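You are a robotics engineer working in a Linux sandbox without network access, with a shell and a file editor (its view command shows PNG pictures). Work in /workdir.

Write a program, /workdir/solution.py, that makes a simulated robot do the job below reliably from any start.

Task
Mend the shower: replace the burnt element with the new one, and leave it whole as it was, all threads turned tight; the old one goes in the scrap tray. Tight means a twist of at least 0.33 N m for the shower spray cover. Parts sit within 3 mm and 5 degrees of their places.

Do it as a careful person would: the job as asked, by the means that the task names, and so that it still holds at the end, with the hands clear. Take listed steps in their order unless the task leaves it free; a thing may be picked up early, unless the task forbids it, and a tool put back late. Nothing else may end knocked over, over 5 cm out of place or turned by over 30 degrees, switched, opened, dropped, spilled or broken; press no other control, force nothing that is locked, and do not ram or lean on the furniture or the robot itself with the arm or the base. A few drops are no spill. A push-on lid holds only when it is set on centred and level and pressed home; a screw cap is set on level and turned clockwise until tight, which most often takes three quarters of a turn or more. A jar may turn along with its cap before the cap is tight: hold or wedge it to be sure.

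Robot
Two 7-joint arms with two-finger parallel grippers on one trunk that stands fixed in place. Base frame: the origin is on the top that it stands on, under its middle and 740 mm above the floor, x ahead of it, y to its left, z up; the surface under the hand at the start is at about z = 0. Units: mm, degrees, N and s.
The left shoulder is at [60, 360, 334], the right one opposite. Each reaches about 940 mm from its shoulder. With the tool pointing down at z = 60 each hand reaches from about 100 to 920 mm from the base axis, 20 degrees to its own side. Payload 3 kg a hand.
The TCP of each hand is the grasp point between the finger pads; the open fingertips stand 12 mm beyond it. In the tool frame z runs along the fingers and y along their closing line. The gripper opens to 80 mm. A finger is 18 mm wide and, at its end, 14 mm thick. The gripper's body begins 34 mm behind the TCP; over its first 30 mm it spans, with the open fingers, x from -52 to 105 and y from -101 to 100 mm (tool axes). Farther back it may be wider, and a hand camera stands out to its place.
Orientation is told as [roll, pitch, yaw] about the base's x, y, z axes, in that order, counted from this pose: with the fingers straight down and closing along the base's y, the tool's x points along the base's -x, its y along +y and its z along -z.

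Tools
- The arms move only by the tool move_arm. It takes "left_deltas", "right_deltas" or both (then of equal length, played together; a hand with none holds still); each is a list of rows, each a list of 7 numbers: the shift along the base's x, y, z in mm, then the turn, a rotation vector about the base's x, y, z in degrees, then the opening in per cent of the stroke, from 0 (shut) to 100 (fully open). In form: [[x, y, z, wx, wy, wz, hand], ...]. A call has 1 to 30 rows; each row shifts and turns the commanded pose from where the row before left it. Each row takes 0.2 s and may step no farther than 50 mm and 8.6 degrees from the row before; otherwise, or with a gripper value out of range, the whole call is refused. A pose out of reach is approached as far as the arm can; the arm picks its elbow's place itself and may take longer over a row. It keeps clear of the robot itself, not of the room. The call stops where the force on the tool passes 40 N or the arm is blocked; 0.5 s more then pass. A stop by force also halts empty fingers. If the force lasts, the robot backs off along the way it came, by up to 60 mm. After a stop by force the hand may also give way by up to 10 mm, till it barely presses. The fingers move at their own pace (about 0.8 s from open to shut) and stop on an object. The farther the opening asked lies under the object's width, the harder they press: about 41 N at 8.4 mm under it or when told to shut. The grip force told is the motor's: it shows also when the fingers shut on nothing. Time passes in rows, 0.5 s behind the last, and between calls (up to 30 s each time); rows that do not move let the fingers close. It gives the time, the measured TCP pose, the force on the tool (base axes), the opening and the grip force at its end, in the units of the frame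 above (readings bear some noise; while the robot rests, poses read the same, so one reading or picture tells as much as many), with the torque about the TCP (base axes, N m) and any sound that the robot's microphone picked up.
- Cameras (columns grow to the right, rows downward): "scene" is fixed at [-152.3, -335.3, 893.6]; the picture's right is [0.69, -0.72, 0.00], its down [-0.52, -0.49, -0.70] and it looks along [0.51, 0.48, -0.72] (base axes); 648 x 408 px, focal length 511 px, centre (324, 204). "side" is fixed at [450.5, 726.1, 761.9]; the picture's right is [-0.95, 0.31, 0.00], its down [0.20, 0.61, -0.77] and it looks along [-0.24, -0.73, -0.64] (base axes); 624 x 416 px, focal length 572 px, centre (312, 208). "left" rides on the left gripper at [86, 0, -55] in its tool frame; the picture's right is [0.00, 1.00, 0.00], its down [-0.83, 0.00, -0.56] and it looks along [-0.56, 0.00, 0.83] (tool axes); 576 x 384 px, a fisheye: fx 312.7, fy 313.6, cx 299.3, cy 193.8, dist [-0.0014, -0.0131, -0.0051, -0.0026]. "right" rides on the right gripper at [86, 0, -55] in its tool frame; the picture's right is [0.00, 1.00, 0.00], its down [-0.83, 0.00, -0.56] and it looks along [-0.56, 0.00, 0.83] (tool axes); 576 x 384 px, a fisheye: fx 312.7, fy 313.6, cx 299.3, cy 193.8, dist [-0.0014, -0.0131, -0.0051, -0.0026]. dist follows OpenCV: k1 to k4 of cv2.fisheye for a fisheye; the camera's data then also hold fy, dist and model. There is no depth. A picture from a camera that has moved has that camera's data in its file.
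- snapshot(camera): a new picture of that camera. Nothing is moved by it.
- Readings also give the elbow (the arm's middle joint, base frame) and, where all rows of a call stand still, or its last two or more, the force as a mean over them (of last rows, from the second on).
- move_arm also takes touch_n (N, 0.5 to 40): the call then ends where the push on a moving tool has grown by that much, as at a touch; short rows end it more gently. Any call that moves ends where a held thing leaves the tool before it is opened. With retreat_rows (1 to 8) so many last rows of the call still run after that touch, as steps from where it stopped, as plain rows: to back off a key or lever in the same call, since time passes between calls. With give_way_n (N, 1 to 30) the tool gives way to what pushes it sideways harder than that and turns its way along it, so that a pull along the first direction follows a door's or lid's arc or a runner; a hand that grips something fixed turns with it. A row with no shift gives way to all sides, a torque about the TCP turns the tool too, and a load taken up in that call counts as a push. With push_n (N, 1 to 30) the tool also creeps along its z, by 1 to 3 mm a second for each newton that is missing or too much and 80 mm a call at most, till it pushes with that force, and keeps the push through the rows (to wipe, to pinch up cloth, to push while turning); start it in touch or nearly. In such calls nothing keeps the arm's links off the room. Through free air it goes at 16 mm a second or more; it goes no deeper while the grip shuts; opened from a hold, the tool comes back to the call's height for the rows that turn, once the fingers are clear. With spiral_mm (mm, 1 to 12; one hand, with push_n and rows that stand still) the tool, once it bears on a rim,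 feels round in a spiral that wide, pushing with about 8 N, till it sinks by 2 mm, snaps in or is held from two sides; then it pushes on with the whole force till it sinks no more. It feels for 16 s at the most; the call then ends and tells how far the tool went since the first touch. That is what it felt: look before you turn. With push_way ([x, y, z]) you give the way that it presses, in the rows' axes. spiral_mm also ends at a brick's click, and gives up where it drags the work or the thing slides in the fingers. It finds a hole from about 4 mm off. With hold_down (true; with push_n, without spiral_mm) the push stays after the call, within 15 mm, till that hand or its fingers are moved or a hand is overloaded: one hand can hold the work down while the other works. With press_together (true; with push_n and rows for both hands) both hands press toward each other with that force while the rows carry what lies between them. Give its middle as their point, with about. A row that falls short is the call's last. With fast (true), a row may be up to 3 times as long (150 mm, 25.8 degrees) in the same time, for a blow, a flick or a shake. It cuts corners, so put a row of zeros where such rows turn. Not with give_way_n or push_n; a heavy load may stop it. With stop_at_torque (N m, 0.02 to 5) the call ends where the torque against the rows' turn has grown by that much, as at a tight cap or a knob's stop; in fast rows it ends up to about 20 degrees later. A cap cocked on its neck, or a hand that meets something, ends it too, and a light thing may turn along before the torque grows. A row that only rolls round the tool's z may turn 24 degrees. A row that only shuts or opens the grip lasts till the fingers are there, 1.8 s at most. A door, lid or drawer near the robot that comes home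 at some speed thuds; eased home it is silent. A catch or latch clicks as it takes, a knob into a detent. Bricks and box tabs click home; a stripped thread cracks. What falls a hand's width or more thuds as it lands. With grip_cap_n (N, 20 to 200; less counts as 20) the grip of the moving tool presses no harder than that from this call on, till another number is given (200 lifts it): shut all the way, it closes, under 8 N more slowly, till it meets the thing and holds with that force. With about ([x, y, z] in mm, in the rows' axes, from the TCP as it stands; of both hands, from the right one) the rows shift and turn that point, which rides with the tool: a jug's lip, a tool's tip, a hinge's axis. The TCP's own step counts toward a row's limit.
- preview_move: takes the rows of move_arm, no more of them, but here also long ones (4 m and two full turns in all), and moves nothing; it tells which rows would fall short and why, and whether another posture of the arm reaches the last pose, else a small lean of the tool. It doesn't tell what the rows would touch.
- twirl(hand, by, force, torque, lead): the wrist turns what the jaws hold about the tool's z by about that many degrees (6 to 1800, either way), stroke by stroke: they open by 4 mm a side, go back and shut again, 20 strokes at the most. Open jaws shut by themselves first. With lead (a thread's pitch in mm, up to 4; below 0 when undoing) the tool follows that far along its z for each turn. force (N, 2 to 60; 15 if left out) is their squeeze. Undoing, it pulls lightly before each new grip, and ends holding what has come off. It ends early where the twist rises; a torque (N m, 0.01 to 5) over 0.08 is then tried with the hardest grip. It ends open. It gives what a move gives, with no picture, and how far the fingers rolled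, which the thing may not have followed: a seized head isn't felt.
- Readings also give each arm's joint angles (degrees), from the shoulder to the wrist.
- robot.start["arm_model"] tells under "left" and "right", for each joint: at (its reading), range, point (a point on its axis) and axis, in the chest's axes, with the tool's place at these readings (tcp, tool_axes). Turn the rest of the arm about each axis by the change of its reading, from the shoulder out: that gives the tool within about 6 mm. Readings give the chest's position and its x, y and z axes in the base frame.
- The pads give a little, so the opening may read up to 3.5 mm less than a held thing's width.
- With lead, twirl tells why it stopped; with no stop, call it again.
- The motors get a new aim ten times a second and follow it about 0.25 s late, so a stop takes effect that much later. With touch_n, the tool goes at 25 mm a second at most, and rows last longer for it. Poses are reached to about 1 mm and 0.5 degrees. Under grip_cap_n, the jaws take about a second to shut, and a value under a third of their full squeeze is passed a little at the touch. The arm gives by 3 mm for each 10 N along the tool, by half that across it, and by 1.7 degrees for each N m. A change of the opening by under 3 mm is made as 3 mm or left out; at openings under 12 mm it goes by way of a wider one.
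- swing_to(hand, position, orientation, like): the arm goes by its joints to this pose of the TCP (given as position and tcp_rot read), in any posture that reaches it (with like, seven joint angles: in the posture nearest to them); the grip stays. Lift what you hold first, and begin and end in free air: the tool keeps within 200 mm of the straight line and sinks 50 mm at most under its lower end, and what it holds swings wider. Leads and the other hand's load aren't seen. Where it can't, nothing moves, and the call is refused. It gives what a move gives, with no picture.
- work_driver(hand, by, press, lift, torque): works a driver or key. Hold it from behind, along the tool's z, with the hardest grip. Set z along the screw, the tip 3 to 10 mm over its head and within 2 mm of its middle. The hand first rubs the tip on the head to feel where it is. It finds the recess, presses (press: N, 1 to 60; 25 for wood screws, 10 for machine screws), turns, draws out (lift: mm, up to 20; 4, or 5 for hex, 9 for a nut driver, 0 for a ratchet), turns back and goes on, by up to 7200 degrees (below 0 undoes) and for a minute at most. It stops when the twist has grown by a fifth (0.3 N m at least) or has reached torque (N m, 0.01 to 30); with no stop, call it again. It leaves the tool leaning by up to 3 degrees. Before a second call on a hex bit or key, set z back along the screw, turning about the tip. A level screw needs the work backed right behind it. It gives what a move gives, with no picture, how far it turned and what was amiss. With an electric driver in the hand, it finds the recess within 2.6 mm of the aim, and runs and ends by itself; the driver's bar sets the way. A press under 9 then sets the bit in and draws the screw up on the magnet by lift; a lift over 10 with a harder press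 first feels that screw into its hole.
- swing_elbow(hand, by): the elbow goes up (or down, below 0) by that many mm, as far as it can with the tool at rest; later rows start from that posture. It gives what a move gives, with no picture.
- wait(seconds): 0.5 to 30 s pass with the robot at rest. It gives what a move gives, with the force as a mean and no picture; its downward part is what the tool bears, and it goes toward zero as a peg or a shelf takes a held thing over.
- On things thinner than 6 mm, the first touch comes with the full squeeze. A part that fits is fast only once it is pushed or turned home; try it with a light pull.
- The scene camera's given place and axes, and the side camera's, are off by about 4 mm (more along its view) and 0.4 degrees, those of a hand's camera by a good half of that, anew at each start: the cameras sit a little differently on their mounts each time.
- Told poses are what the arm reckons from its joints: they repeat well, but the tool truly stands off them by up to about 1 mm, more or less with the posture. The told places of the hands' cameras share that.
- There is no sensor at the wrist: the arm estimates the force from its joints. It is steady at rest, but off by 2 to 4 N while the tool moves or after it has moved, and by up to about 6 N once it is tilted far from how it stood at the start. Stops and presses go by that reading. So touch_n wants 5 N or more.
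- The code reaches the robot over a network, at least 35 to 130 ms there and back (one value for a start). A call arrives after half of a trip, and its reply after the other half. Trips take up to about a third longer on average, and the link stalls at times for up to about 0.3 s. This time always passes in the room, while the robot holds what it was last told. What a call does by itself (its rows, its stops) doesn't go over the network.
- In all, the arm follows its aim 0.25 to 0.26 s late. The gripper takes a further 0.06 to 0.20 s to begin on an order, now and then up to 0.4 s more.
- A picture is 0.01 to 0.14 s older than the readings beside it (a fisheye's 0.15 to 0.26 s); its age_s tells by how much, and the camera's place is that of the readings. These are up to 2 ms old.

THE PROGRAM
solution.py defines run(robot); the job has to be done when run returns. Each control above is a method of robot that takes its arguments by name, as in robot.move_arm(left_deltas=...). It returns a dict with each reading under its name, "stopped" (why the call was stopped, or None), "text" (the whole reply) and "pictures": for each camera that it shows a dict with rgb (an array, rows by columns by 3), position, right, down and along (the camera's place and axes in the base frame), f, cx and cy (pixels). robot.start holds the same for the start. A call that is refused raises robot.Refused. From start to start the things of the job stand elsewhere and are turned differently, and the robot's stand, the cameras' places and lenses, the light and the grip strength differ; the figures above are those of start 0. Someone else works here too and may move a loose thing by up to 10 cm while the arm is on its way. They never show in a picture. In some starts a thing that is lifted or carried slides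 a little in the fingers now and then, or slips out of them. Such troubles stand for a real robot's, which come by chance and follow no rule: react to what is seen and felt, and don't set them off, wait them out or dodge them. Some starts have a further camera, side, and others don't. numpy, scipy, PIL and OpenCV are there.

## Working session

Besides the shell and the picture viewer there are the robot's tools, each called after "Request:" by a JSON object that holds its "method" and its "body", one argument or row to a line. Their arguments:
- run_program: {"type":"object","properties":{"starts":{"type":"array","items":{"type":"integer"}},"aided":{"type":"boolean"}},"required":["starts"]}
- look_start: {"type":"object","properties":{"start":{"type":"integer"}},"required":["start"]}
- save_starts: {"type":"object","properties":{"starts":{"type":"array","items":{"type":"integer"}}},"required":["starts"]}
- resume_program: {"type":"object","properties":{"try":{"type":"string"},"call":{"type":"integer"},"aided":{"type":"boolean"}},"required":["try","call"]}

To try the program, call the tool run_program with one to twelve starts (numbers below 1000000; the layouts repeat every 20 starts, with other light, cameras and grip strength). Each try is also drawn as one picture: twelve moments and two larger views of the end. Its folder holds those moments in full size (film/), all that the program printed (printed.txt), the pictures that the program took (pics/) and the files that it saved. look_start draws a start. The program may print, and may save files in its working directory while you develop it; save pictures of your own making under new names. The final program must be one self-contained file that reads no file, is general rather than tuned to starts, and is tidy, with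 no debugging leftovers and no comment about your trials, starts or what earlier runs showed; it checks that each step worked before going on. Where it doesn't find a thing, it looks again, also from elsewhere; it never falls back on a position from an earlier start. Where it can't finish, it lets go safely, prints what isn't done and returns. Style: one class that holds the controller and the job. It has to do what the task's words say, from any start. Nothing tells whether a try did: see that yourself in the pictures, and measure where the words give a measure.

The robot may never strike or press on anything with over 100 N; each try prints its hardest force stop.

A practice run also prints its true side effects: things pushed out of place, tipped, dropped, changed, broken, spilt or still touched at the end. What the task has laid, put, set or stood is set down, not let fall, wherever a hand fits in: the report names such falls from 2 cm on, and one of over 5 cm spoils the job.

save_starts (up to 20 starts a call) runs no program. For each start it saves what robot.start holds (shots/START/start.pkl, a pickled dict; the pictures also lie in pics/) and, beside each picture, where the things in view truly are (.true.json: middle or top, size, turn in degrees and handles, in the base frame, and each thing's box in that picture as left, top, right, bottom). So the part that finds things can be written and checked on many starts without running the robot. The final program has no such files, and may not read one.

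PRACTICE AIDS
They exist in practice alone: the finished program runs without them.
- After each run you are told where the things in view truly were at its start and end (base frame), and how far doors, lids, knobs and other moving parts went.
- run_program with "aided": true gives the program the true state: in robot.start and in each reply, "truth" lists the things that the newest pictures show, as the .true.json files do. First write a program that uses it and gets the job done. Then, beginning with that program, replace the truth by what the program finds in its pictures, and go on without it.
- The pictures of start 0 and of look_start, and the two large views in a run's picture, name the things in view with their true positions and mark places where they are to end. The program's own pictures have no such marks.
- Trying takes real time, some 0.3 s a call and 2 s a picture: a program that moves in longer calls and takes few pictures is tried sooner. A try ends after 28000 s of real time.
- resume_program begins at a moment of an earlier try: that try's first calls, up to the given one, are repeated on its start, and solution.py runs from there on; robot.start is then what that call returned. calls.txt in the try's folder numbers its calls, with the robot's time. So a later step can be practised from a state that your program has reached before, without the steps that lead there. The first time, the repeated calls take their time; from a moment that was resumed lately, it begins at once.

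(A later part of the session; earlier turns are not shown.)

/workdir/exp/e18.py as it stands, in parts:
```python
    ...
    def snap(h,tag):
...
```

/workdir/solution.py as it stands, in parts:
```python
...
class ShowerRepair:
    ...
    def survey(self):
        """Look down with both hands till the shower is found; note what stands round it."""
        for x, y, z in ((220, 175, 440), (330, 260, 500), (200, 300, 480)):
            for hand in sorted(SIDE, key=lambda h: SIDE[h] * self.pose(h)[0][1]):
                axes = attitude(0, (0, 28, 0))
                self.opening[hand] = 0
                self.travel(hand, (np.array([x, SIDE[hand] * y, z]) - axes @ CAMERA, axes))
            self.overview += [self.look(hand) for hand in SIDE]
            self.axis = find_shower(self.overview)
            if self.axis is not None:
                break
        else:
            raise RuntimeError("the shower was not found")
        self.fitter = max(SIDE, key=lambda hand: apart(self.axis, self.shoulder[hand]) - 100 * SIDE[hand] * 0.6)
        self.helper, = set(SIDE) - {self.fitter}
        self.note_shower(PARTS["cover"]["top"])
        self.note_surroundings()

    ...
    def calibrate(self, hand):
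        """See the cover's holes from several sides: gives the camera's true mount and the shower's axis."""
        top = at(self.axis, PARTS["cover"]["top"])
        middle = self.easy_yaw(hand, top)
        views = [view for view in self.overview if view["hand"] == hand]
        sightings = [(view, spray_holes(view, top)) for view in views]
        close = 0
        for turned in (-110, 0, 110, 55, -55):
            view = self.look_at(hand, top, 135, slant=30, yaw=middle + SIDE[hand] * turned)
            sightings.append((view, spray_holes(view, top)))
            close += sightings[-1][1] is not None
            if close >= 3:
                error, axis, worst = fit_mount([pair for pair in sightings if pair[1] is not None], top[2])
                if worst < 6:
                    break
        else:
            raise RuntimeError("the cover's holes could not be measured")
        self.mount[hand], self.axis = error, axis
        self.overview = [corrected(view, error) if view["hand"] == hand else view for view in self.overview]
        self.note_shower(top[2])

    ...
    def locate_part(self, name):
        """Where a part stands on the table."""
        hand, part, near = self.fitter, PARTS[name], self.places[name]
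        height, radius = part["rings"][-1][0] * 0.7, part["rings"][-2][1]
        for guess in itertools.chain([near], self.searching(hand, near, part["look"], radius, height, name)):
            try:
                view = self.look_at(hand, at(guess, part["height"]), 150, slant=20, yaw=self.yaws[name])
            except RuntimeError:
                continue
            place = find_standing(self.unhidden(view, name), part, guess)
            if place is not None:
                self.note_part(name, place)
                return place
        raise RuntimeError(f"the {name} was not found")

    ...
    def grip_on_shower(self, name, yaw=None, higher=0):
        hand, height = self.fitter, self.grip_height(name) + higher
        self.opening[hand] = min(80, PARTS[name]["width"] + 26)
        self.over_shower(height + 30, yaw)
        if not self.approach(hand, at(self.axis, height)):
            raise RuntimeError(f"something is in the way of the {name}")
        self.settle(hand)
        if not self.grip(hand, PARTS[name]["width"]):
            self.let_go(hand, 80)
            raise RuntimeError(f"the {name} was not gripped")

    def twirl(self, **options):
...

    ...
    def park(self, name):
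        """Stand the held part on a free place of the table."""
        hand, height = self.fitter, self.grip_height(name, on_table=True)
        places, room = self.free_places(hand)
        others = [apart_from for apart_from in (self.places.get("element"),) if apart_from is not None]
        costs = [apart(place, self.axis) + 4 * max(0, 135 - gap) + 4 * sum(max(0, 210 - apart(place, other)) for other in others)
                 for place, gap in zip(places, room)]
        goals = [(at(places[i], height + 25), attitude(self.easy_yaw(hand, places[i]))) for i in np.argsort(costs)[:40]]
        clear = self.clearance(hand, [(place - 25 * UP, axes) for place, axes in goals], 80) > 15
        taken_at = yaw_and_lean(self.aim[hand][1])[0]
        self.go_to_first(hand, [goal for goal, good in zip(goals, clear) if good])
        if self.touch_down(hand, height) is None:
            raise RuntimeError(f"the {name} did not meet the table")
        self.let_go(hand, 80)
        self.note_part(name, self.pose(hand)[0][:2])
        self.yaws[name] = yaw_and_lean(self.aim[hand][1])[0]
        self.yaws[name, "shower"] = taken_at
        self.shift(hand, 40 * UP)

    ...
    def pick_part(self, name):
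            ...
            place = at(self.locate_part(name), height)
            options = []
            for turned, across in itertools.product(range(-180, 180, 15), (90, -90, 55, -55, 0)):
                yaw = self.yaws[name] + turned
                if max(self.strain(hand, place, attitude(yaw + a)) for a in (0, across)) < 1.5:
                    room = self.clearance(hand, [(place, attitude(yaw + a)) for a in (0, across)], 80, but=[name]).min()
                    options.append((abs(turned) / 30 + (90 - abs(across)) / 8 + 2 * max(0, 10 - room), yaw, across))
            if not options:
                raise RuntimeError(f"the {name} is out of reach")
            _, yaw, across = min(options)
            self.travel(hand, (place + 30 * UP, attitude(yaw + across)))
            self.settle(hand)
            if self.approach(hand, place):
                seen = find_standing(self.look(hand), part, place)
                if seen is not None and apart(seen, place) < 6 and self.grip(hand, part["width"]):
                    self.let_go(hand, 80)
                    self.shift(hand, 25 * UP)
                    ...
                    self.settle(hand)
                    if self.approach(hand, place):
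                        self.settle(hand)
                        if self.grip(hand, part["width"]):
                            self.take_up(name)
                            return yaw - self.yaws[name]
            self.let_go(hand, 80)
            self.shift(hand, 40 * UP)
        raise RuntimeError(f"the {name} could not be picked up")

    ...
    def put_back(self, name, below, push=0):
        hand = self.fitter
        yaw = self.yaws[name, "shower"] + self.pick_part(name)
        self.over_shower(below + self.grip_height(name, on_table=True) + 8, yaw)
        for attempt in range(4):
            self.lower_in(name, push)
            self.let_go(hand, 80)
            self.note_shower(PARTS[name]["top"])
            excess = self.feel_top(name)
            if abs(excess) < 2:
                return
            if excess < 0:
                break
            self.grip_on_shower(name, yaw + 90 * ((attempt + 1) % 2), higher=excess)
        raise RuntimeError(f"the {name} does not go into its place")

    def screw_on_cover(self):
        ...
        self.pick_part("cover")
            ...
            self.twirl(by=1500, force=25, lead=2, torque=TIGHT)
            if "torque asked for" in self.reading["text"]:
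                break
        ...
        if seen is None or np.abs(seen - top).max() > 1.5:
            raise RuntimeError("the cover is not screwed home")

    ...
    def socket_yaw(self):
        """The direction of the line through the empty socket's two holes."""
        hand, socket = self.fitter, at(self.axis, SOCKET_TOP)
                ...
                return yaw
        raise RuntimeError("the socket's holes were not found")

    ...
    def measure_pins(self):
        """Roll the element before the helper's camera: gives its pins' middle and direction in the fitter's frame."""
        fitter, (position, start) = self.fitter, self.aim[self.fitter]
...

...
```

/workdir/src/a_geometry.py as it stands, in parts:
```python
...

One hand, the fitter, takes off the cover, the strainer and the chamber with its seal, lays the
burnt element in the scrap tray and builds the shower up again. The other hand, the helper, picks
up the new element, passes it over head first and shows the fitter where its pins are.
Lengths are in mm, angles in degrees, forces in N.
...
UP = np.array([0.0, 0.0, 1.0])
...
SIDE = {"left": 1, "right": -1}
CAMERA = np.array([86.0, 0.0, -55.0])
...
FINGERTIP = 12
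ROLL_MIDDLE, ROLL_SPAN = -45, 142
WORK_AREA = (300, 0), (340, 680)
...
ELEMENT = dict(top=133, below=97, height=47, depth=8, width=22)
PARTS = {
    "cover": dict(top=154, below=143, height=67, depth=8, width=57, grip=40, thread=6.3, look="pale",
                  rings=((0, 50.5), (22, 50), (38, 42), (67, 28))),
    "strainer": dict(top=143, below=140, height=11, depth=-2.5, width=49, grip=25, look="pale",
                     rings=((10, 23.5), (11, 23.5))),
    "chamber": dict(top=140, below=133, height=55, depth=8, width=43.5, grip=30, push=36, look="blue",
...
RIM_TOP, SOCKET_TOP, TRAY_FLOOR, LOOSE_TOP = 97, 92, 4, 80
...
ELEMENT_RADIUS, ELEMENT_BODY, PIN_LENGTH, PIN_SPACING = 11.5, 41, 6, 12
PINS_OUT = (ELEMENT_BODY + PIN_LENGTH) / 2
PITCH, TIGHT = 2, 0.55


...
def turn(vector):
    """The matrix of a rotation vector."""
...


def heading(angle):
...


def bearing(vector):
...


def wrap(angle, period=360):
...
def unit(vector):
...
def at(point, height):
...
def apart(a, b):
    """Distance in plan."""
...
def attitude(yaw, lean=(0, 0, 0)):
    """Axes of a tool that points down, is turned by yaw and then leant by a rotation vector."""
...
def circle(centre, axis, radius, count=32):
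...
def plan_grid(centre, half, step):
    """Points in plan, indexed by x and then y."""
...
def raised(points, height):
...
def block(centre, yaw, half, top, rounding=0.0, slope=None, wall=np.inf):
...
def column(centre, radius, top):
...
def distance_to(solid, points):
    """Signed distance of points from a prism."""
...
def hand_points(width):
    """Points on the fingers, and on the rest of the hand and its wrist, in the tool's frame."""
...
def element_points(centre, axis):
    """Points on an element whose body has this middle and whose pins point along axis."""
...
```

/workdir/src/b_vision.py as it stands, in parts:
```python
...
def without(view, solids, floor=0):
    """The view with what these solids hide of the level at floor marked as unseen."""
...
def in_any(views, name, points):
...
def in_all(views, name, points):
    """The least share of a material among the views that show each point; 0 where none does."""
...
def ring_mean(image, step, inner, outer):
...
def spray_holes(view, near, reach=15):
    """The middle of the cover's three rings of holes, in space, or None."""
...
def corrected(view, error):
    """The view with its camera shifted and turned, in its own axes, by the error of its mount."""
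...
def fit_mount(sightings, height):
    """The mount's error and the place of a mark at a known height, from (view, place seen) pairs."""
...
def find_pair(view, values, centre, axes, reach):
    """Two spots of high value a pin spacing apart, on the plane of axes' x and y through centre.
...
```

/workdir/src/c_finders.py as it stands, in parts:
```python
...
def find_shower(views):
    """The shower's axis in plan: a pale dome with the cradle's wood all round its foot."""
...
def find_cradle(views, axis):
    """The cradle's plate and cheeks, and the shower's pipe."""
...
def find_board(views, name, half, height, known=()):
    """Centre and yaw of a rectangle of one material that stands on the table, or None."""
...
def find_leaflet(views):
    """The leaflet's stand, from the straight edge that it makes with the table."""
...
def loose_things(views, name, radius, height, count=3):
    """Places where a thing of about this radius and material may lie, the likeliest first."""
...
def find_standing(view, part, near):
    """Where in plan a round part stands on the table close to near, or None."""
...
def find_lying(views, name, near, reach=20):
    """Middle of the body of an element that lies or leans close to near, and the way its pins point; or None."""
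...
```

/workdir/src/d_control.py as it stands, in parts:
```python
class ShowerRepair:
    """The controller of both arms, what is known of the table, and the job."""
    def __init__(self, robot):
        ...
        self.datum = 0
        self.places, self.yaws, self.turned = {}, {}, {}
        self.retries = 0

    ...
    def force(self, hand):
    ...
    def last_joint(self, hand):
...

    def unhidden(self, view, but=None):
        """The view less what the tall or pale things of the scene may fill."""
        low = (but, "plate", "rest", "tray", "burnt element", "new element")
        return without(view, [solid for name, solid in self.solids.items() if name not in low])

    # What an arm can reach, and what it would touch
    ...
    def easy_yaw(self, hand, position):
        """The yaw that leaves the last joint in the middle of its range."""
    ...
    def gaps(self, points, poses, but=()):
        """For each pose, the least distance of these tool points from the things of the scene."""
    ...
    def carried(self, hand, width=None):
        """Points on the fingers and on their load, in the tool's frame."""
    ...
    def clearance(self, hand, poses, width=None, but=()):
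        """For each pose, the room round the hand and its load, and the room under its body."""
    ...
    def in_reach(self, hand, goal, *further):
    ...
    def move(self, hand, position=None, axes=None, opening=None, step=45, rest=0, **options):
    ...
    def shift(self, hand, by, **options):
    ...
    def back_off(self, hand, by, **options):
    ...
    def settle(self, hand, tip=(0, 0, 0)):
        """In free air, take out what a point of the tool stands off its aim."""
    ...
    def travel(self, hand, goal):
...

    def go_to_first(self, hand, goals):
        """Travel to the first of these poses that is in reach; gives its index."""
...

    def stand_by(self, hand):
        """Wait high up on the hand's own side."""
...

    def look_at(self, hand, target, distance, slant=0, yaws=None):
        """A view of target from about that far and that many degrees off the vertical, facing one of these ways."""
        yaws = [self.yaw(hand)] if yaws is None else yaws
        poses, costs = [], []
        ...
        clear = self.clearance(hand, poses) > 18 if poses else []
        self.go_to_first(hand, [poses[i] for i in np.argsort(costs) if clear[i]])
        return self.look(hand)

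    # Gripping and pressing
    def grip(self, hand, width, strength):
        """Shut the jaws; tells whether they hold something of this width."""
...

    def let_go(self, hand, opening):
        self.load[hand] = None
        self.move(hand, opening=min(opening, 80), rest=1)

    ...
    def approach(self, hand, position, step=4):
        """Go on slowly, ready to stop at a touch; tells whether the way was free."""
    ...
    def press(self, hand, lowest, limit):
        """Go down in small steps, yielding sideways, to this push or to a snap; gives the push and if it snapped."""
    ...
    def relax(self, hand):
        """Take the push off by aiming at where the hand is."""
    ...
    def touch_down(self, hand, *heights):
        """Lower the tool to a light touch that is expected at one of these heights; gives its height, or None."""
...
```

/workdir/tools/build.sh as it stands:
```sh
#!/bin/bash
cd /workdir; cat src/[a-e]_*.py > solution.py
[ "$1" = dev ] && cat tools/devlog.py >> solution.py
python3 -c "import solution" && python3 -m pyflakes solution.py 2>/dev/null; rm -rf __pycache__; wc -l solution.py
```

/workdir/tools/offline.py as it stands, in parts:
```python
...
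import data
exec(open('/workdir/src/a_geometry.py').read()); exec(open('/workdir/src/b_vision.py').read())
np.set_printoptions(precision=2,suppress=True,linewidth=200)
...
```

```bash
cd /workdir; python3 - <<'E'
p='/workdir/src/d_control.py'; s=open(p).read()
a=s.index('    def go_to_first'); b=s.index('    def stand_by')
s=s[:a]+'''    def go_to_first(self, hand, goals, needed=True):
        """Travel to the first of these poses that is in reach; gives that pose."""
        for goal in goals[:30]:
            if self.in_reach(hand, goal):
                self.travel(hand, goal)
                return goal
        if needed:
            raise RuntimeError(f"the {hand} hand can't get where it is needed")
        return None

'''+s[b:]
s=s.replace('''    def look_at(self, hand, target, distance, slant=0, yaws=None):
        """A view of target from about that far and that many degrees off the vertical, facing one of these ways."""
''','''    def views_of(self, hand, target, distance, slant=0, yaws=None, but=None):
        """A view of target from about that far and that many degrees off the vertical, facing one of these ways.

        It comes in a list, which is empty if the hand can't get there.
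        """
''')
s=s.replace('''        self.go_to_first(hand, [poses[i] for i in np.argsort(costs) if clear[i]])
        return self.look(hand)
''','''        there = self.go_to_first(hand, [poses[i] for i in np.argsort(costs) if clear[i]], needed=False)
        return [self.unhidden(self.look(hand), but)] if there else []
''')
s=s.replace('''        low = (but, "plate", "rest", "tray", "burnt element", "new element")
        return without(view, [solid for name, solid in self.solids.items() if name not in low])
''','''        low = ("plate", "rest", "tray", "burnt element", "new element")
        return without(view, [solid for name, solid in self.solids.items() if name not in low + tuple(but)])
''').replace('def unhidden(self, view, but=None):','def unhidden(self, view, but=()):').replace('yaws=None, but=None):','yaws=None, but=()):')
s=s.replace('''    def let_go(self, hand, opening):
        self.load[hand] = None
''','''    def note_load(self, hand, name, points, **more):
        """Note what the hand holds, with the hand's yaw at which it would be turned as at the start."""
        self.solids.pop(name, None)
        self.load[hand] = dict(name=name, points=points, width=self.width(hand),
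                               yaw=self.yaw(hand) - self.turned.get(name, 0), **more)

    def let_go(self, hand, opening):
        if load := self.load[hand]:
            self.turned[load["name"]] = self.yaw(hand) - load["yaw"]
        self.load[hand] = None
''')
s=s.replace('self.places, self.yaws, self.turned = {}, {}, {}','self.places, self.turned = {}, {}')
open(p,'w').write(s)
p='/workdir/src/a_geometry.py'; s=open(p).read()
s=s.replace('PITCH, TIGHT = 2, 0.55','PITCH, TIGHT = 2, 0.55\nSHOWER = ("body", "stack", "cheeks", "pipe")')
open(p,'w').write(s)
E
cat > src/e_job.py <<'E'

    # Getting to know the table

    def survey(self):
        """Look down with both hands till the shower is found; the arm farther from it becomes the fitter."""
        for x, y, z in ((220, 175, 440), (330, 260, 500), (200, 300, 480)):
            for hand in sorted(SIDE, key=lambda hand: SIDE[hand] * self.pose(hand)[0][1]):
                axes = attitude(0, (0, 28, 0))
                self.opening[hand] = 0
                self.travel(hand, (np.array([x, SIDE[hand] * y, z]) - axes @ CAMERA, axes))
            self.overview += [self.look(hand) for hand in SIDE]
            self.axis = find_shower(self.overview)
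            if self.axis is not None:
                break
        else:
            raise RuntimeError("the shower was not found")
        self.helper, self.fitter = sorted(SIDE, key=lambda h: apart(self.axis, self.shoulder[h]) - 20 * SIDE[h])
        self.note_shower(PARTS["cover"]["top"], sure=False)

    def note_shower(self, top, sure=True):
        """Note how high the shower stands; a height that isn't sure is felt before it is relied on."""
        self.top = top if sure else None
        shoulder = top - 17 if top > PARTS["cover"]["top"] - 5 else RIM_TOP
        self.solids.update(body=column(self.axis, 51, shoulder), stack=column(self.axis, 30, top))

    def note_surroundings(self):
        if leaflet := find_leaflet(self.overview):
            self.solids["leaflet"] = leaflet
        self.solids.update(find_cradle(self.overview, self.axis))
        views = [self.unhidden(view) for view in self.overview]
        self.note_tray(views)
        if rest := find_board(views, "wood", (25, 50), 14, [self.solids["plate"]]):
            self.solids["rest"] = block(*rest, (25, 50), 20)
        for place in loose_things(views, "pale", 13, 14, count=1):
            self.note_place("new element", place)

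    def note_tray(self, views):
        if tray := find_board(views, "red", (50, 60), 28):
            self.places["tray"], self.solids["tray"] = tray[0], block(*tray, (50, 60), 30, rounding=10, wall=4)
        return tray is not None

    def note_place(self, name, place):
        part = PARTS[name]
        size = (max(28, part["rings"][0][1]), part["height"]) if "rings" in part else (27, 30)
        self.places[name], self.solids[name] = place[:2], column(place, *size)

    def calibrate(self, hand):
        """See the cover's holes from several sides: gives the camera's true mount and the shower's axis."""
        top = at(self.axis, PARTS["cover"]["top"])
        sightings = [(view, spray_holes(view, top)) for view in self.overview if view["hand"] == hand]
        close = 0
        for turned in (-110, 0, 110, 55, -55, -140, 140):
            yaw = self.easy_yaw(hand, top) + SIDE[hand] * turned
            for view in self.views_of(hand, top, 135, slant=30, yaws=[yaw], but=SHOWER):
                sightings.append((view, spray_holes(view, top)))
                close += sightings[-1][1] is not None
            if close >= 3:
                error, axis, worst = fit_mount([pair for pair in sightings if pair[1] is not None], top[2])
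                if worst < 6:
                    break
        else:
            raise RuntimeError("the cover's holes could not be measured")
        self.mount[hand], self.axis = self.mount[hand] + error, axis
        self.overview = [corrected(view, error) if view["hand"] == hand else view for view in self.overview]
        self.note_shower(top[2], sure=False)

    def prepare(self):
        self.survey()
        self.note_surroundings()
        for hand, other in ((self.helper, self.fitter), (self.fitter, self.helper)):
            self.stand_by(other)
            self.calibrate(hand)
        self.note_surroundings()
        excess = self.shower_top() - PARTS["cover"]["top"]
        if abs(excess) > 3:
            raise RuntimeError("the cover was not felt where it was seen")
        self.datum += excess
        self.note_shower(PARTS["cover"]["top"])

    # Finding loose things again, for they may have been moved

    def search_views(self, hand, name):
        """Views from over where a thing was last known to be, then from over the rest of the table."""
        near = [(at(self.places[name], 0), distance) for distance in (240, 330)] if name in self.places else []
        wide = [(at(self.axis + offset, 0), 400) for offset in ((-40, -170), (-40, 170), (130, -300), (130, 300))]
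        for target, distance in near + wide:
            yield from self.views_of(hand, target, distance, but=[name])

    def guesses(self, hand, name, radius, height):
        if name in self.places:
            yield self.places[name]
        for view in self.search_views(hand, name):
            yield from loose_things([view], PARTS[name]["look"], radius, height)

    def locate_part(self, name):
        """Where a round part stands on the table."""
        hand, part = self.fitter, PARTS[name]
        for guess in self.guesses(hand, name, part["rings"][-2][1], 0.7 * part["height"]):
            for view in self.views_of(hand, at(guess, part["height"]), 150, slant=20, but=[name]):
                place = find_standing(view, part, guess)
                if place is not None:
                    self.note_place(name, place)
                    return place
        raise RuntimeError(f"the {name} was not found standing")

    def lying_at(self, place):
        """The middle of an element that lies at this place in plan, on whatever is there."""
        floors = [floor for name, floor in (("plate", 14), ("rest", 14), ("tray", TRAY_FLOOR)) if name in self.solids
                  and distance_to(dict(self.solids[name], wall=np.inf), at(place, 0)) < -8]
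        return at(place, max(floors, default=0) + ELEMENT_RADIUS)

    def locate_element(self, hand, name):
        """The middle of an element's body and the way its pins point, seen from above and from the side."""
        look = PARTS[name]["look"]
        for guess in self.guesses(hand, name, 13, 14):
            views = self.views_of(hand, self.lying_at(guess), 200)
            if found := views and find_lying(views, look, self.lying_at(guess), reach=100):
                views += self.views_of(hand, found[0], 170, slant=25, yaws=bearing(found[1]) + np.array([90, -90]))
                if found := find_lying(views, look, self.lying_at(found[0])):
                    self.note_place(name, found[0])
                    return found
        raise RuntimeError(f"the {name} was not found")

    def locate_tray(self):
        """Find the scrap tray; gives the view that shows it."""
        for view in self.search_views(self.fitter, "tray"):
            if self.note_tray([view]):
                return view
        raise RuntimeError("the scrap tray was not found")

    def free_places(self, near, *hands):
        """Bare places on the table within easy reach of these hands; roomy ones close to near come first."""
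        grid = plan_grid(*WORK_AREA, 10)
        bare = ring_mean(in_any(self.overview, "table", raised(grid, 0)), 10, 0, 80)[::2, ::2] > 0.93
        places = raised(grid[::2, ::2][bare], 1)
        for hand in hands:
            radius = np.linalg.norm(places[:, :2] - self.shoulder[hand][:2], axis=1)
            places = places[(radius > 340) & (radius < 640) & (places[:, 0] > 150)]
        wanted = {"new element": 185, "left": 230, "right": 230}
        crowding = np.max([wanted.get(name, 135) - distance_to(solid, places) for name, solid in self.solids.items()], 0)
        return places[np.argsort(np.linalg.norm(places[:, :2] - near[:2], axis=1) + 4 * np.maximum(crowding, 0))]

    # Working on the shower

    def grip_height(self, name, on_table=False):
        return PARTS[name]["height" if on_table else "top"] - PARTS[name]["depth"] + self.datum

    def hold_from_above(self, name):
        """Shut the fitter's jaws on the top of a part."""
        hand, part = self.fitter, PARTS[name]
        if not self.grip(hand, part["width"], part["grip"] + 3 * self.retries):
            raise RuntimeError(f"the {name} was not gripped")
        if "rings" in part:
            self.note_load(hand, name, circle((part["height"] - part["depth"]) * UP, UP, max(28, part["rings"][0][1])))
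        else:
            centre = (ELEMENT_BODY / 2 - part["depth"]) * UP
            self.note_load(hand, name, element_points(centre, UP), centre=centre, axis=UP)

    def over_shower(self, height, yaw=None, tip=UP):
        """Bring the fitter's tool onto the shower's axis, leant so that this point of it is on the axis too."""
        hand = self.fitter
        middle = self.easy_yaw(hand, self.axis)
        yaw = middle if yaw is None else middle + np.clip(wrap(yaw - middle), -ROLL_SPAN, ROLL_SPAN)
        self.travel(hand, (at(self.axis, height), attitude(yaw) @ turn(np.degrees(np.cross(unit(tip), UP)))))

    def feel_top(self, push=0):
        """Feel with the shut fingertips how high the shower stands, and press on it with this force."""
        hand, tool_over_top = self.fitter, FINGERTIP + self.datum
        expected = self.solids["stack"]["top"] + tool_over_top
        self.over_shower(expected + 16, self.yaw(hand))
        self.move(hand, opening=0, grip_cap_n=20)
        touched = self.touch_down(hand, expected, SOCKET_TOP + tool_over_top)
        if touched is None:
            raise RuntimeError("the shower was not felt")
        if push:
            self.press(hand, touched - 5, push)
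            touched = self.pose(hand)[0][2]
        self.move(hand, at(self.axis, touched + 16))
        self.note_shower(touched - tool_over_top)

    def shower_top(self):
        if self.top is None:
            self.feel_top()
        return self.top

    def excess(self, name):
        """How far a part in the shower stands over its right height; None if it isn't in the shower."""
        part = PARTS[name]
        return self.shower_top() - part["top"] if self.shower_top() > (part["top"] + part["below"]) / 2 else None

    def reach_round(self, name, yaw=None):
        """Bring the open jaws down round the part on top of the shower."""
        hand, height = self.fitter, self.grip_height(name) + self.excess(name)
        self.opening[hand] = min(80, PARTS[name]["width"] + 26)
        self.over_shower(height + 26, yaw)
        self.note_shower(self.top, sure=False)
        if not self.approach(hand, at(self.axis, height)):
            raise RuntimeError(f"something is in the way of the {name}")
        self.settle(hand)

    def lift_off(self, name):
        """Grip the part that the jaws are round and draw it straight up, clear of what stays in the shower."""
        hand, part = self.fitter, PARTS[name]
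        self.hold_from_above(name)
        clear = at(self.axis, part["below"] + self.grip_height(name, on_table=True) + 16)
        if not any(self.move(hand, clear, step=6) for _ in range(3)):
            self.let_go(hand, 80)
            raise RuntimeError(f"the {name} does not come off")
        self.note_shower(part["below"])

    def lower_in(self, name, tip, offset=(0, 0)):
        """Lower the held part till it touches; gives how far it then stands over its seat."""
        hand, seat = self.fitter, self.grip_height(name) + PARTS[name].get("thread", 0)
        if self.approach(hand, at(self.axis + offset, seat + 11), step=5):
            self.settle(hand, tip)
        touched = self.touch_down(hand, seat + 1)
        if touched is None:
            raise RuntimeError(f"the {name} met nothing in the shower")
        return touched - seat

    def press_home(self, name):
        """Push the held part into its snap fit; tells whether it was heard to snap."""
        _, snapped = self.press(self.fitter, self.grip_height(name) - 6, PARTS[name]["push"])
        self.relax(self.fitter)
        return snapped

    def leave_in_shower(self, name, excess, snapped):
        """Let go of a part and feel how it sits; one that just lacks its snap gets it from the fingertips."""
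        part = PARTS[name]
        self.note_shower(part["top"] + part.get("thread", 0) + (0 if snapped else excess), sure=False)
        self.let_go(self.fitter, part["width"] + 26)
        self.feel_top()
        if "push" in part and not snapped and abs(self.top - part["top"]) < 3.5:
            self.feel_top(part["push"])

    # The round parts

    def park(self, name):
        """Stand the held part on a free place of the table."""
        hand, height = self.fitter, self.grip_height(name, on_table=True)
        poses = [(at(place, height), attitude(self.easy_yaw(hand, place)))
                 for place in self.free_places(self.axis, hand)[:40]]
        clear = self.clearance(hand, poses, 80) > 15
        place, _ = self.go_to_first(hand, [(p + 22 * UP, axes) for (p, axes), good in zip(poses, clear) if good])
        touched = self.touch_down(hand, height)
        if touched is None or touched > height + 15:
            self.solids[f"obstacle {len(self.solids)}"] = column(place, 30, 30)
            raise RuntimeError(f"the {name} did not meet the table")
        self.let_go(hand, 80)
        self.note_place(name, self.pose(hand)[0])
        self.shift(hand, 30 * UP, step=10)

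    def take_off(self, name):
        if self.excess(name) is not None:
            if "thread" in PARTS[name]:
                self.unscrew_cover()
            else:
                self.reach_round(name)
            self.lift_off(name)
            self.park(name)
        self.locate_part(name)

    def part_grips(self, name, place):
        """Two grips of a standing part, crosswise if there is room; the second suits its way back to the shower."""
        hand, options = self.fitter, []
        best = self.easy_yaw(hand, self.axis) + self.turned.get(name, 0)
        for turned, across in itertools.product(range(-180, 180, 15), (90, -90, 55, -55, 0)):
            poses = [(place, attitude(best + turned + across)), (place, attitude(best + turned))]
            strain = max(self.strain(hand, *pose) for pose in poses)
            if strain < 1.5:
                room = self.clearance(hand, poses, 80, but=[name]).min()
                options.append((abs(turned) / 40 + (90 - abs(across)) / 8 + 2 * max(0, 10 - room) + strain, poses))
        for _, (first, second) in sorted(options, key=lambda option: option[0])[:12]:
            if self.in_reach(hand, (place + 28 * UP, first[1]), first):
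                return first, second
        raise RuntimeError(f"the {name} is out of reach")

    def pick_part(self, name):
        """Take a part from the table; a first grip at right angles centres it between the fingers."""
        hand, part = self.fitter, PARTS[name]
        self.opening[hand] = 80
        place = at(self.locate_part(name), self.grip_height(name, on_table=True))
        first, second = self.part_grips(name, place)
        self.travel(hand, (place + 28 * UP, first[1]))
        self.solids.pop(name)
        if not self.approach(hand, place):
            raise RuntimeError(f"something is in the way of the {name}")
        for pose in (first, second):
            self.travel(hand, pose)
            self.settle(hand)
            seen = find_standing(self.look(hand), part, place)
            if seen is None or apart(seen, place) > 6:
                raise RuntimeError(f"the {name} is no longer where it was seen")
            if pose is first:
                self.grip(hand, part["width"], 20)
                self.let_go(hand, 80)
        self.hold_from_above(name)

    def put_back(self, name):
        hand, part = self.fitter, PARTS[name]
        for _ in range(5):
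            excess = self.excess(name)
            if excess is None:
                self.pick_part(name)
                self.over_shower(part["below"] + self.grip_height(name, on_table=True) + 10, self.load[hand]["yaw"])
            elif excess < part.get("thread", 0) + 2:
                return
            else:
                off_middle = wrap(self.yaw(hand) - self.easy_yaw(hand, self.axis))
                self.reach_round(name, self.yaw(hand) - np.copysign(90, off_middle))
                self.hold_from_above(name)
            excess = self.lower_in(name, (part["height"] - part["depth"]) * UP)
            self.leave_in_shower(name, excess, "push" in part and excess < 4 and self.press_home(name))
        raise RuntimeError(f"the {name} does not go into its place")

    # The cover's thread

    def roll_room(self, way):
        """How far the fitter's wrist can turn anticlockwise (1) or clockwise (-1)."""
        return SIDE[self.fitter] * (ROLL_MIDDLE - self.last_joint(self.fitter)) + way * ROLL_SPAN

    def wind_back(self, way, rise):
        """Open the jaws and set them for a stroke round the cover, which stands this far up its thread."""
        hand = self.fitter
        position = at(self.axis, self.grip_height("cover") + np.clip(rise, 0, PARTS["cover"]["thread"]))
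        self.let_go(hand, 76)
        self.aim[hand] = self.pose(hand)
        self.move(hand, position, attitude(self.yaw(hand)))
        self.roll(hand, self.roll_room(-way))
        self.settle(hand)

    def stroke(self, way, rise, strength, most=np.inf):
        """Turn the cover up (1) or down (-1) its thread, by this many mm at the most; gives its new rise."""
        hand = self.fitter
        self.wind_back(way, rise)
        if not self.grip(hand, PARTS["cover"]["width"], strength):
            raise RuntimeError("the cover was not gripped")
        by = way * min(abs(self.roll_room(way)), 360 * most / PITCH)
        guard = dict(stop_at_torque=0.9) if way < 0 else {}
        return rise + PITCH * self.roll(hand, by, PITCH * by / 360, **guard) / 360

    def unscrew_cover(self):
        """Turn the cover till it follows a light pull."""
        hand, part, rise = self.fitter, PARTS["cover"], self.excess("cover")
        self.reach_round("cover")
        self.note_shower(part["top"] + part["thread"], sure=False)
        for _ in range(9):
            rise = self.stroke(1, rise, part["grip"] + 3 * self.retries)
            if rise > part["thread"] - 0.6:
                height = self.pose(hand)[0][2]
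                self.shift(hand, 5 * UP, rest=1)
                if self.pose(hand)[0][2] > height + 3:
                    return
                self.relax(hand)
        raise RuntimeError("the cover does not come off its thread")

    def tighten(self, rise):
        """Turn the cover on till its twist has been felt; tells whether it was."""
        hand = self.fitter
        for _ in range(3):
            self.wind_back(-1, rise)
            self.reading = self.robot.twirl(hand=hand, by=540, force=25, lead=PITCH, torque=TIGHT)
            self.aim[hand], rise = self.pose(hand), 0
            if any(words in str(self.reading["stopped"]) for words in ("torque asked for", "too hard")):
                return True
        return False

    def screw_on_cover(self):
        hand, part = self.fitter, PARTS["cover"]
        self.put_back("cover")
        rise = self.excess("cover")
        self.reach_round("cover")
        for _ in range(6):
            if rise > 1.8:
                rise = self.stroke(-1, rise, 25, most=rise - 1.3)
        tight = self.tighten(rise)
        self.let_go(hand, 80)
        self.note_shower(part["top"] + 1, sure=False)
        home = self.shower_top() < part["top"] + 1.3
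        if not home and self.retries < 2:
            self.unscrew_cover()
            self.lift_off("cover")
        if not (tight and home):
            raise RuntimeError("the cover is not screwed home")

    # Elements that lie on the table

    def element_grips(self, hand, centre, axis, for_passing):
        """Grips of a lying element as (pose, opening, width), the best first."""
        normal = unit(UP - axis[2] * axis)
        square = np.column_stack([axis, np.cross(-normal, axis), -normal])
        if for_passing:
            kinds = itertools.product([0], [10.5], range(-30, 31, 10), (0, 15))
        else:
            leans = range(-40, 41, 10)
            kinds = itertools.product((0, 180, 90, -90, 25, -25, 155, -155), (0, 10, -10), leans, leans)
        groups = {}
        for spin, along, roll, pitch in kinds:
            endways = abs(spin) == 90
            axes = square @ turn((roll, 0, 0)) @ turn((0, -pitch, 0)) @ turn((0, 0, spin))
            position = centre + (PIN_LENGTH / 2 if endways else along) * axis - 4.5 * axes[:, 2]
            strain = self.strain(hand, position, axes)
            if strain < (1 if for_passing else 1.3) and not (endways and (along or abs(pitch) > 10)):
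                cost = np.hypot(roll, pitch) / 8 + abs(along) / 10 + 3 * endways + 4 * (spin % 90 != 0) + 4 * strain ** 2
                for opening in (62,) if endways else (50,) if spin % 90 else (42, 33):
                    group = groups.setdefault((opening, 46 if endways else 22), [])
                    group.append((position, axes, cost + (opening == 33)))
        grips, elements = [], ("new element", "burnt element")
        for (opening, width), group in groups.items():
            fingers, body = hand_points(opening)
            lifts = [max(0, 2.5 - position[2] - (fingers @ axes[2]).min()) for position, axes, _ in group]
            poses = [(position + lift * UP, axes) for (position, axes, _), lift in zip(group, lifts)]
            backed = [(position - 25 * axes[:, 2], axes) for position, axes in poses]
            tips, rooms = (np.minimum(self.gaps(points, poses, elements), self.gaps(points, backed, elements))
                           for points in (fingers, body))
            for pose, (_, axes, cost), lift, tip, room in zip(poses, group, lifts, tips, rooms):
                room = min(room, pose[0][2] + (body @ axes[2]).min())
                if lift < 5 and tip > (3 if for_passing else -1.5) and room > (9 if for_passing else 4):
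                    grips.append((cost + lift + 1.5 * max(0, 6 - tip) + 0.6 * max(0, 18 - room), pose, opening, width))
        return [grip[1:] for grip in sorted(grips, key=lambda grip: grip[0])]

    def pins_in_place(self, hand, centre, axis):
        """Whether the hand's camera shows the pins of an element that is taken to lie so, pointing toward it."""
        view, across = self.look(hand), self.pose(hand)[1][:, 1]
        axes = np.column_stack([across, np.cross(axis, across), axis])
        found = find_pair(view, view["brass"], centre + PINS_OUT * axis, axes, 10)
        return found is not None and np.linalg.norm(found[0]) < 4.5

    def pick_element(self, hand, name, centre, axis, for_passing):
        """Pick up a lying element, for passing with its pins toward the camera; tells if there was a grip for it."""
        for (position, axes), opening, width in self.element_grips(hand, centre, axis, for_passing)[:20]:
            above = position - 28 * axes[:, 2], axes
            if self.in_reach(hand, above, (position, axes)):
                break
        else:
            return False
        self.opening[hand] = opening
        self.travel(hand, above)
        self.settle(hand)
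        if not self.approach(hand, position):
            raise RuntimeError(f"something is in the way of the {name}")
        self.settle(hand)
        if for_passing and not self.pins_in_place(hand, centre, axis) or not self.grip(hand, width, 30):
            raise RuntimeError(f"the {name} is no longer where it was seen")
        centre, axis = axes.T @ (centre - position), axes.T @ axis
        if width < ELEMENT_BODY:
            centre, axis = centre * [1, 0, 1], unit(axis * [1, 0, 1])
        self.note_load(hand, name, element_points(centre, axis), centre=centre, axis=axis)
        self.back_off(hand, 28, step=8)
        return True

    def lay_down(self, hand, places, floor=0):
        """Lay the held element on the best of these places, as level as the hand allows."""
        load, points = self.load[hand], self.carried(hand)
        opening, poses, costs = load["width"] + 20, [], []
        for (rank, place), yaw, pitch in itertools.product(enumerate(places), range(0, 360, 20), range(-39, 40, 13)):
            axes = attitude(yaw, pitch * heading(yaw + 90))
            axis = axes @ load["axis"]
            position = at(place - axes @ load["centre"], floor - (points @ axes[2]).min())
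            cost = rank / 4 + 3 * self.strain(hand, position, axes) + 4 * abs(axis[2]) + abs(pitch) / 100
            if load["name"] == "new element":
                cost += 3 * self.strain(self.helper, at(place, 16), attitude(bearing(axis) + 180))
            poses.append((position, axes))
            costs.append(cost)
        costs = costs + 0.3 * np.maximum(0, 20 - self.clearance(hand, poses, opening))
        position, axes = self.go_to_first(hand, [(poses[i][0] + 35 * UP, poses[i][1]) for i in np.argsort(costs)])
        touched = self.touch_down(hand, position[2] - 35, position[2] - 45)
        if touched is None or touched > position[2] - 20 and self.retries < 4:
            raise RuntimeError(f"the {load['name']} did not meet the place meant for it")
        self.let_go(hand, opening)
        self.note_place(load["name"], position + axes @ load["centre"])
        self.back_off(hand, 35, step=10)

    def put_down(self, hand):
        """Put what the hand holds where it can stay."""
        name = self.load[hand]["name"]
        if "rings" in PARTS[name]:
            self.park(name)
        elif name == "burnt element":
            self.locate_tray()
            self.lay_down(hand, [at(self.places["tray"], 0)], TRAY_FLOOR)
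        else:
            self.lay_down(hand, self.free_places(self.pose(hand)[0], hand, self.helper)[:24:3])

    def fetch_element(self, name, hand, other, for_passing):
        """Have this hand pick up an element; one that lies awkwardly is laid elsewhere first, by either hand."""
        for _ in range(3):
            self.stand_by(other)
            lying = self.locate_element(hand, name)
            if self.pick_element(hand, name, *lying, for_passing):
                return hand
            if for_passing and self.pick_element(hand, name, *lying, False):
                self.put_down(hand)
                continue
            self.stand_by(hand)
            if not self.pick_element(other, name, *self.locate_element(other, name), False):
                break
            if not for_passing:
                return other
            self.put_down(other)
        raise RuntimeError(f"the {name} could not be picked up")

    # The burnt element

    def scrapped(self):
        """Whether something burnt is seen to lie in the tray."""
        view = self.locate_tray()
        grid = raised(plan_grid(self.places["tray"], (80, 80), 2), TRAY_FLOOR + ELEMENT_RADIUS)
        inside = distance_to(dict(self.solids["tray"], wall=np.inf), raised(grid, 0)) < -10
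        return ring_mean(in_all([view], "dark", grid), 2, 0, 8)[inside].max() > 0.6

    def scrap_old_element(self):
        name = "burnt element"
        if self.excess(name) is not None:
            self.reach_round(name)
            self.lift_off(name)
            self.put_down(self.fitter)
        elif self.scrapped():
            return
        else:
            self.put_down(self.fetch_element(name, self.fitter, self.helper, False))
            self.stand_by(self.helper)
        if not self.scrapped():
            raise RuntimeError("the burnt element is not in the tray")

    # The new element

    def socket_yaw(self):
        """The direction of the line through the empty socket's two holes."""
        hand, socket = self.fitter, at(self.axis, SOCKET_TOP)
        for turned in (0, 80, -80):
            for view in self.views_of(hand, socket, 130, 20, [self.easy_yaw(hand, socket) + turned], SHOWER):
                found = find_pair(view, -view["light"], socket, np.eye(3), 4)
                if found and np.linalg.norm(found[0]) < 2.5:
                    return found[1]
        raise RuntimeError("the socket's holes were not found")

    def pass_element(self):
        """The fitter takes the new element from the helper by its head, crosswise to the helper's jaws."""
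        helper, fitter, load = self.helper, self.fitter, self.load[self.helper]
        taking = attitude(0, (SIDE[helper] * 45, 0, 0))
        pins, jaws, tool_y = taking[:, 2], SIDE[helper] * heading(0), heading(90)
        giving = np.column_stack([pins, jaws, np.cross(pins, jaws)])
        giving = giving @ np.column_stack([load["axis"], tool_y, np.cross(load["axis"], tool_y)]).T
        to_head, options = (ELEMENT["depth"] - ELEMENT_BODY / 2) * pins, []
        for centre in np.array(list(itertools.product((420, 380, 340), (0, 70, -70), (220, 260, 300))), float):
            pose = centre - giving @ load["centre"], giving
            rolled = [(centre + to_head, taking @ turn(roll * UP)) for roll in range(0, 360, 45)]
            if min(self.clearance(helper, [pose]).min(), self.clearance(fitter, rolled).min()) > 30:
                options.append((centre[2] + abs(centre[1]) + 2 * max(0, 140 - apart(centre, self.axis)), pose))
        position, _ = self.go_to_first(helper, [pose for _, pose in sorted(options, key=lambda option: option[0])])
        centre = position + giving @ load["centre"]
        self.settle(helper)
        self.opening[fitter] = 44
        self.travel(fitter, (centre + to_head - 90 * pins, taking))
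        self.move(fitter, centre + to_head - 30 * pins)
        if not self.pins_in_place(helper, centre, pins):
            raise RuntimeError("the new element has slid in the fingers")
        if not self.approach(fitter, centre + to_head):
            raise RuntimeError("the new element could not be passed over")
        self.settle(fitter)
        self.hold_from_above("new element")
        self.let_go(helper, 80)
        self.back_off(helper, 30)
        self.shift(helper, 20 * pins)

    def measure_pins(self):
        """Roll the element before the helper's camera: gives its pins' middle and direction in the fitter's frame."""
        fitter, (position, start) = self.fitter, self.aim[self.fitter]
        middle = (self.load[fitter]["centre"][2] + PINS_OUT) * UP
        rows, places, directions = [], [], []
        for roll in (0, 90, 180, 135, 45):
            self.move(fitter, position, start @ turn(SIDE[fitter] * roll * UP))
            view = self.look(self.helper)
            tool, axes = self.pose(fitter)
            if found := find_pair(view, view["brass"], tool + axes @ middle, axes, 10):
                rows.append(np.hstack([np.eye(2), (axes.T @ start)[:2, :2]]))
                places.append(found[0])
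                directions.append(found[1])
            if len(places) == 3:
                offset = np.linalg.lstsq(np.vstack(rows), np.concatenate(places), rcond=None)[0][:2]
                return middle + at(offset, 0), directions[0] + wrap(np.array(directions) - directions[0], 180).mean()
        raise RuntimeError("the new element's pins were not seen")

    def plug_in_element(self):
        hand, name = self.fitter, "new element"
        if self.excess(name) is not None:
            if self.excess(name) < 2:
                return
            self.reach_round(name)
            self.lift_off(name)
            self.put_down(hand)
        holes = self.socket_yaw()
        self.fetch_element(name, self.helper, hand, True)
        self.pass_element()
        tip, direction = self.measure_pins()
        self.back_off(self.helper, 60)
        self.stand_by(self.helper)
        middle = self.easy_yaw(hand, self.axis)
        self.over_shower(self.grip_height(name) + 22, middle + wrap(holes + direction - middle, 180), tip)
        for offset in [(0, 0), *(1.6 * heading(angle)[:2] for angle in range(0, 360, 60)), (0, 0)]:
            excess = self.lower_in(name, tip, offset)
            if excess < 4.3:
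                break
        snapped = self.press_home(name)
        if snapped or excess < 4.3:
            self.leave_in_shower(name, excess, snapped)
        if self.load[hand] or self.excess(name) is None or self.excess(name) > 2:
            raise RuntimeError("the new element did not go into its socket")

    # The job

    def withdraw(self):
        """Take both hands clear, putting down what they hold."""
        for hand in sorted(SIDE, key=lambda hand: self.load[hand] is not None):
            if not self.load[hand]:
                self.let_go(hand, self.width(hand) + 22)
            if self.pose(hand)[0][2] < 340:
                self.back_off(hand, 70, step=12)
            if self.load[hand]:
                self.put_down(hand)
            self.stand_by(hand)

    def attempt(self, step, tries):
        """Do a step, starting afresh from empty hands after a setback; tells whether it got done."""
        for self.retries in range(tries):
            try:
                if self.retries:
                    self.withdraw()
                step()
                return True
            except (RuntimeError, ValueError, self.robot.Refused) as setback:
                print(f"Setback: {setback}")
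        return False

    def mend(self):
        steps = {
            "find the shower": self.prepare,
            "take off the cover": lambda: self.take_off("cover"),
            "take off the strainer": lambda: self.take_off("strainer"),
            "take off the chamber with its seal": lambda: self.take_off("chamber"),
            "lay the burnt element in the scrap tray": self.scrap_old_element,
            "plug in the new element": self.plug_in_element,
            "put back the chamber with its seal": lambda: self.put_back("chamber"),
            "put back the strainer": lambda: self.put_back("strainer"),
            "screw on the cover": self.screw_on_cover,
        }
        undone = list(itertools.dropwhile(lambda what: self.attempt(steps[what], 6), steps))
        if not self.attempt(self.withdraw, 3):
            undone.append("take the hands clear")
        print(f"Not done: {'; '.join(undone)}." if undone else "The shower is mended.")


def run(robot):
    ShowerRepair(robot).mend()
E
tools/build.sh; awk 'length>120{print FILENAME": "FNR": "length}' src/*.py
```

```text
1438 solution.py
src/a_geometry.py: 141: 121
src/a_geometry.py: 145: 124
src/b_vision.py: 159: 129
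src/c_finders.py: 33: 121
src/c_finders.py: 84: 127
src/c_finders.py: 87: 122
src/c_finders.py: 93: 131
src/c_finders.py: 94: 129
src/c_finders.py: 96: 142
src/d_control.py: 189: 123
src/e_job.py: 140: 121
src/e_job.py: 404: 121
```

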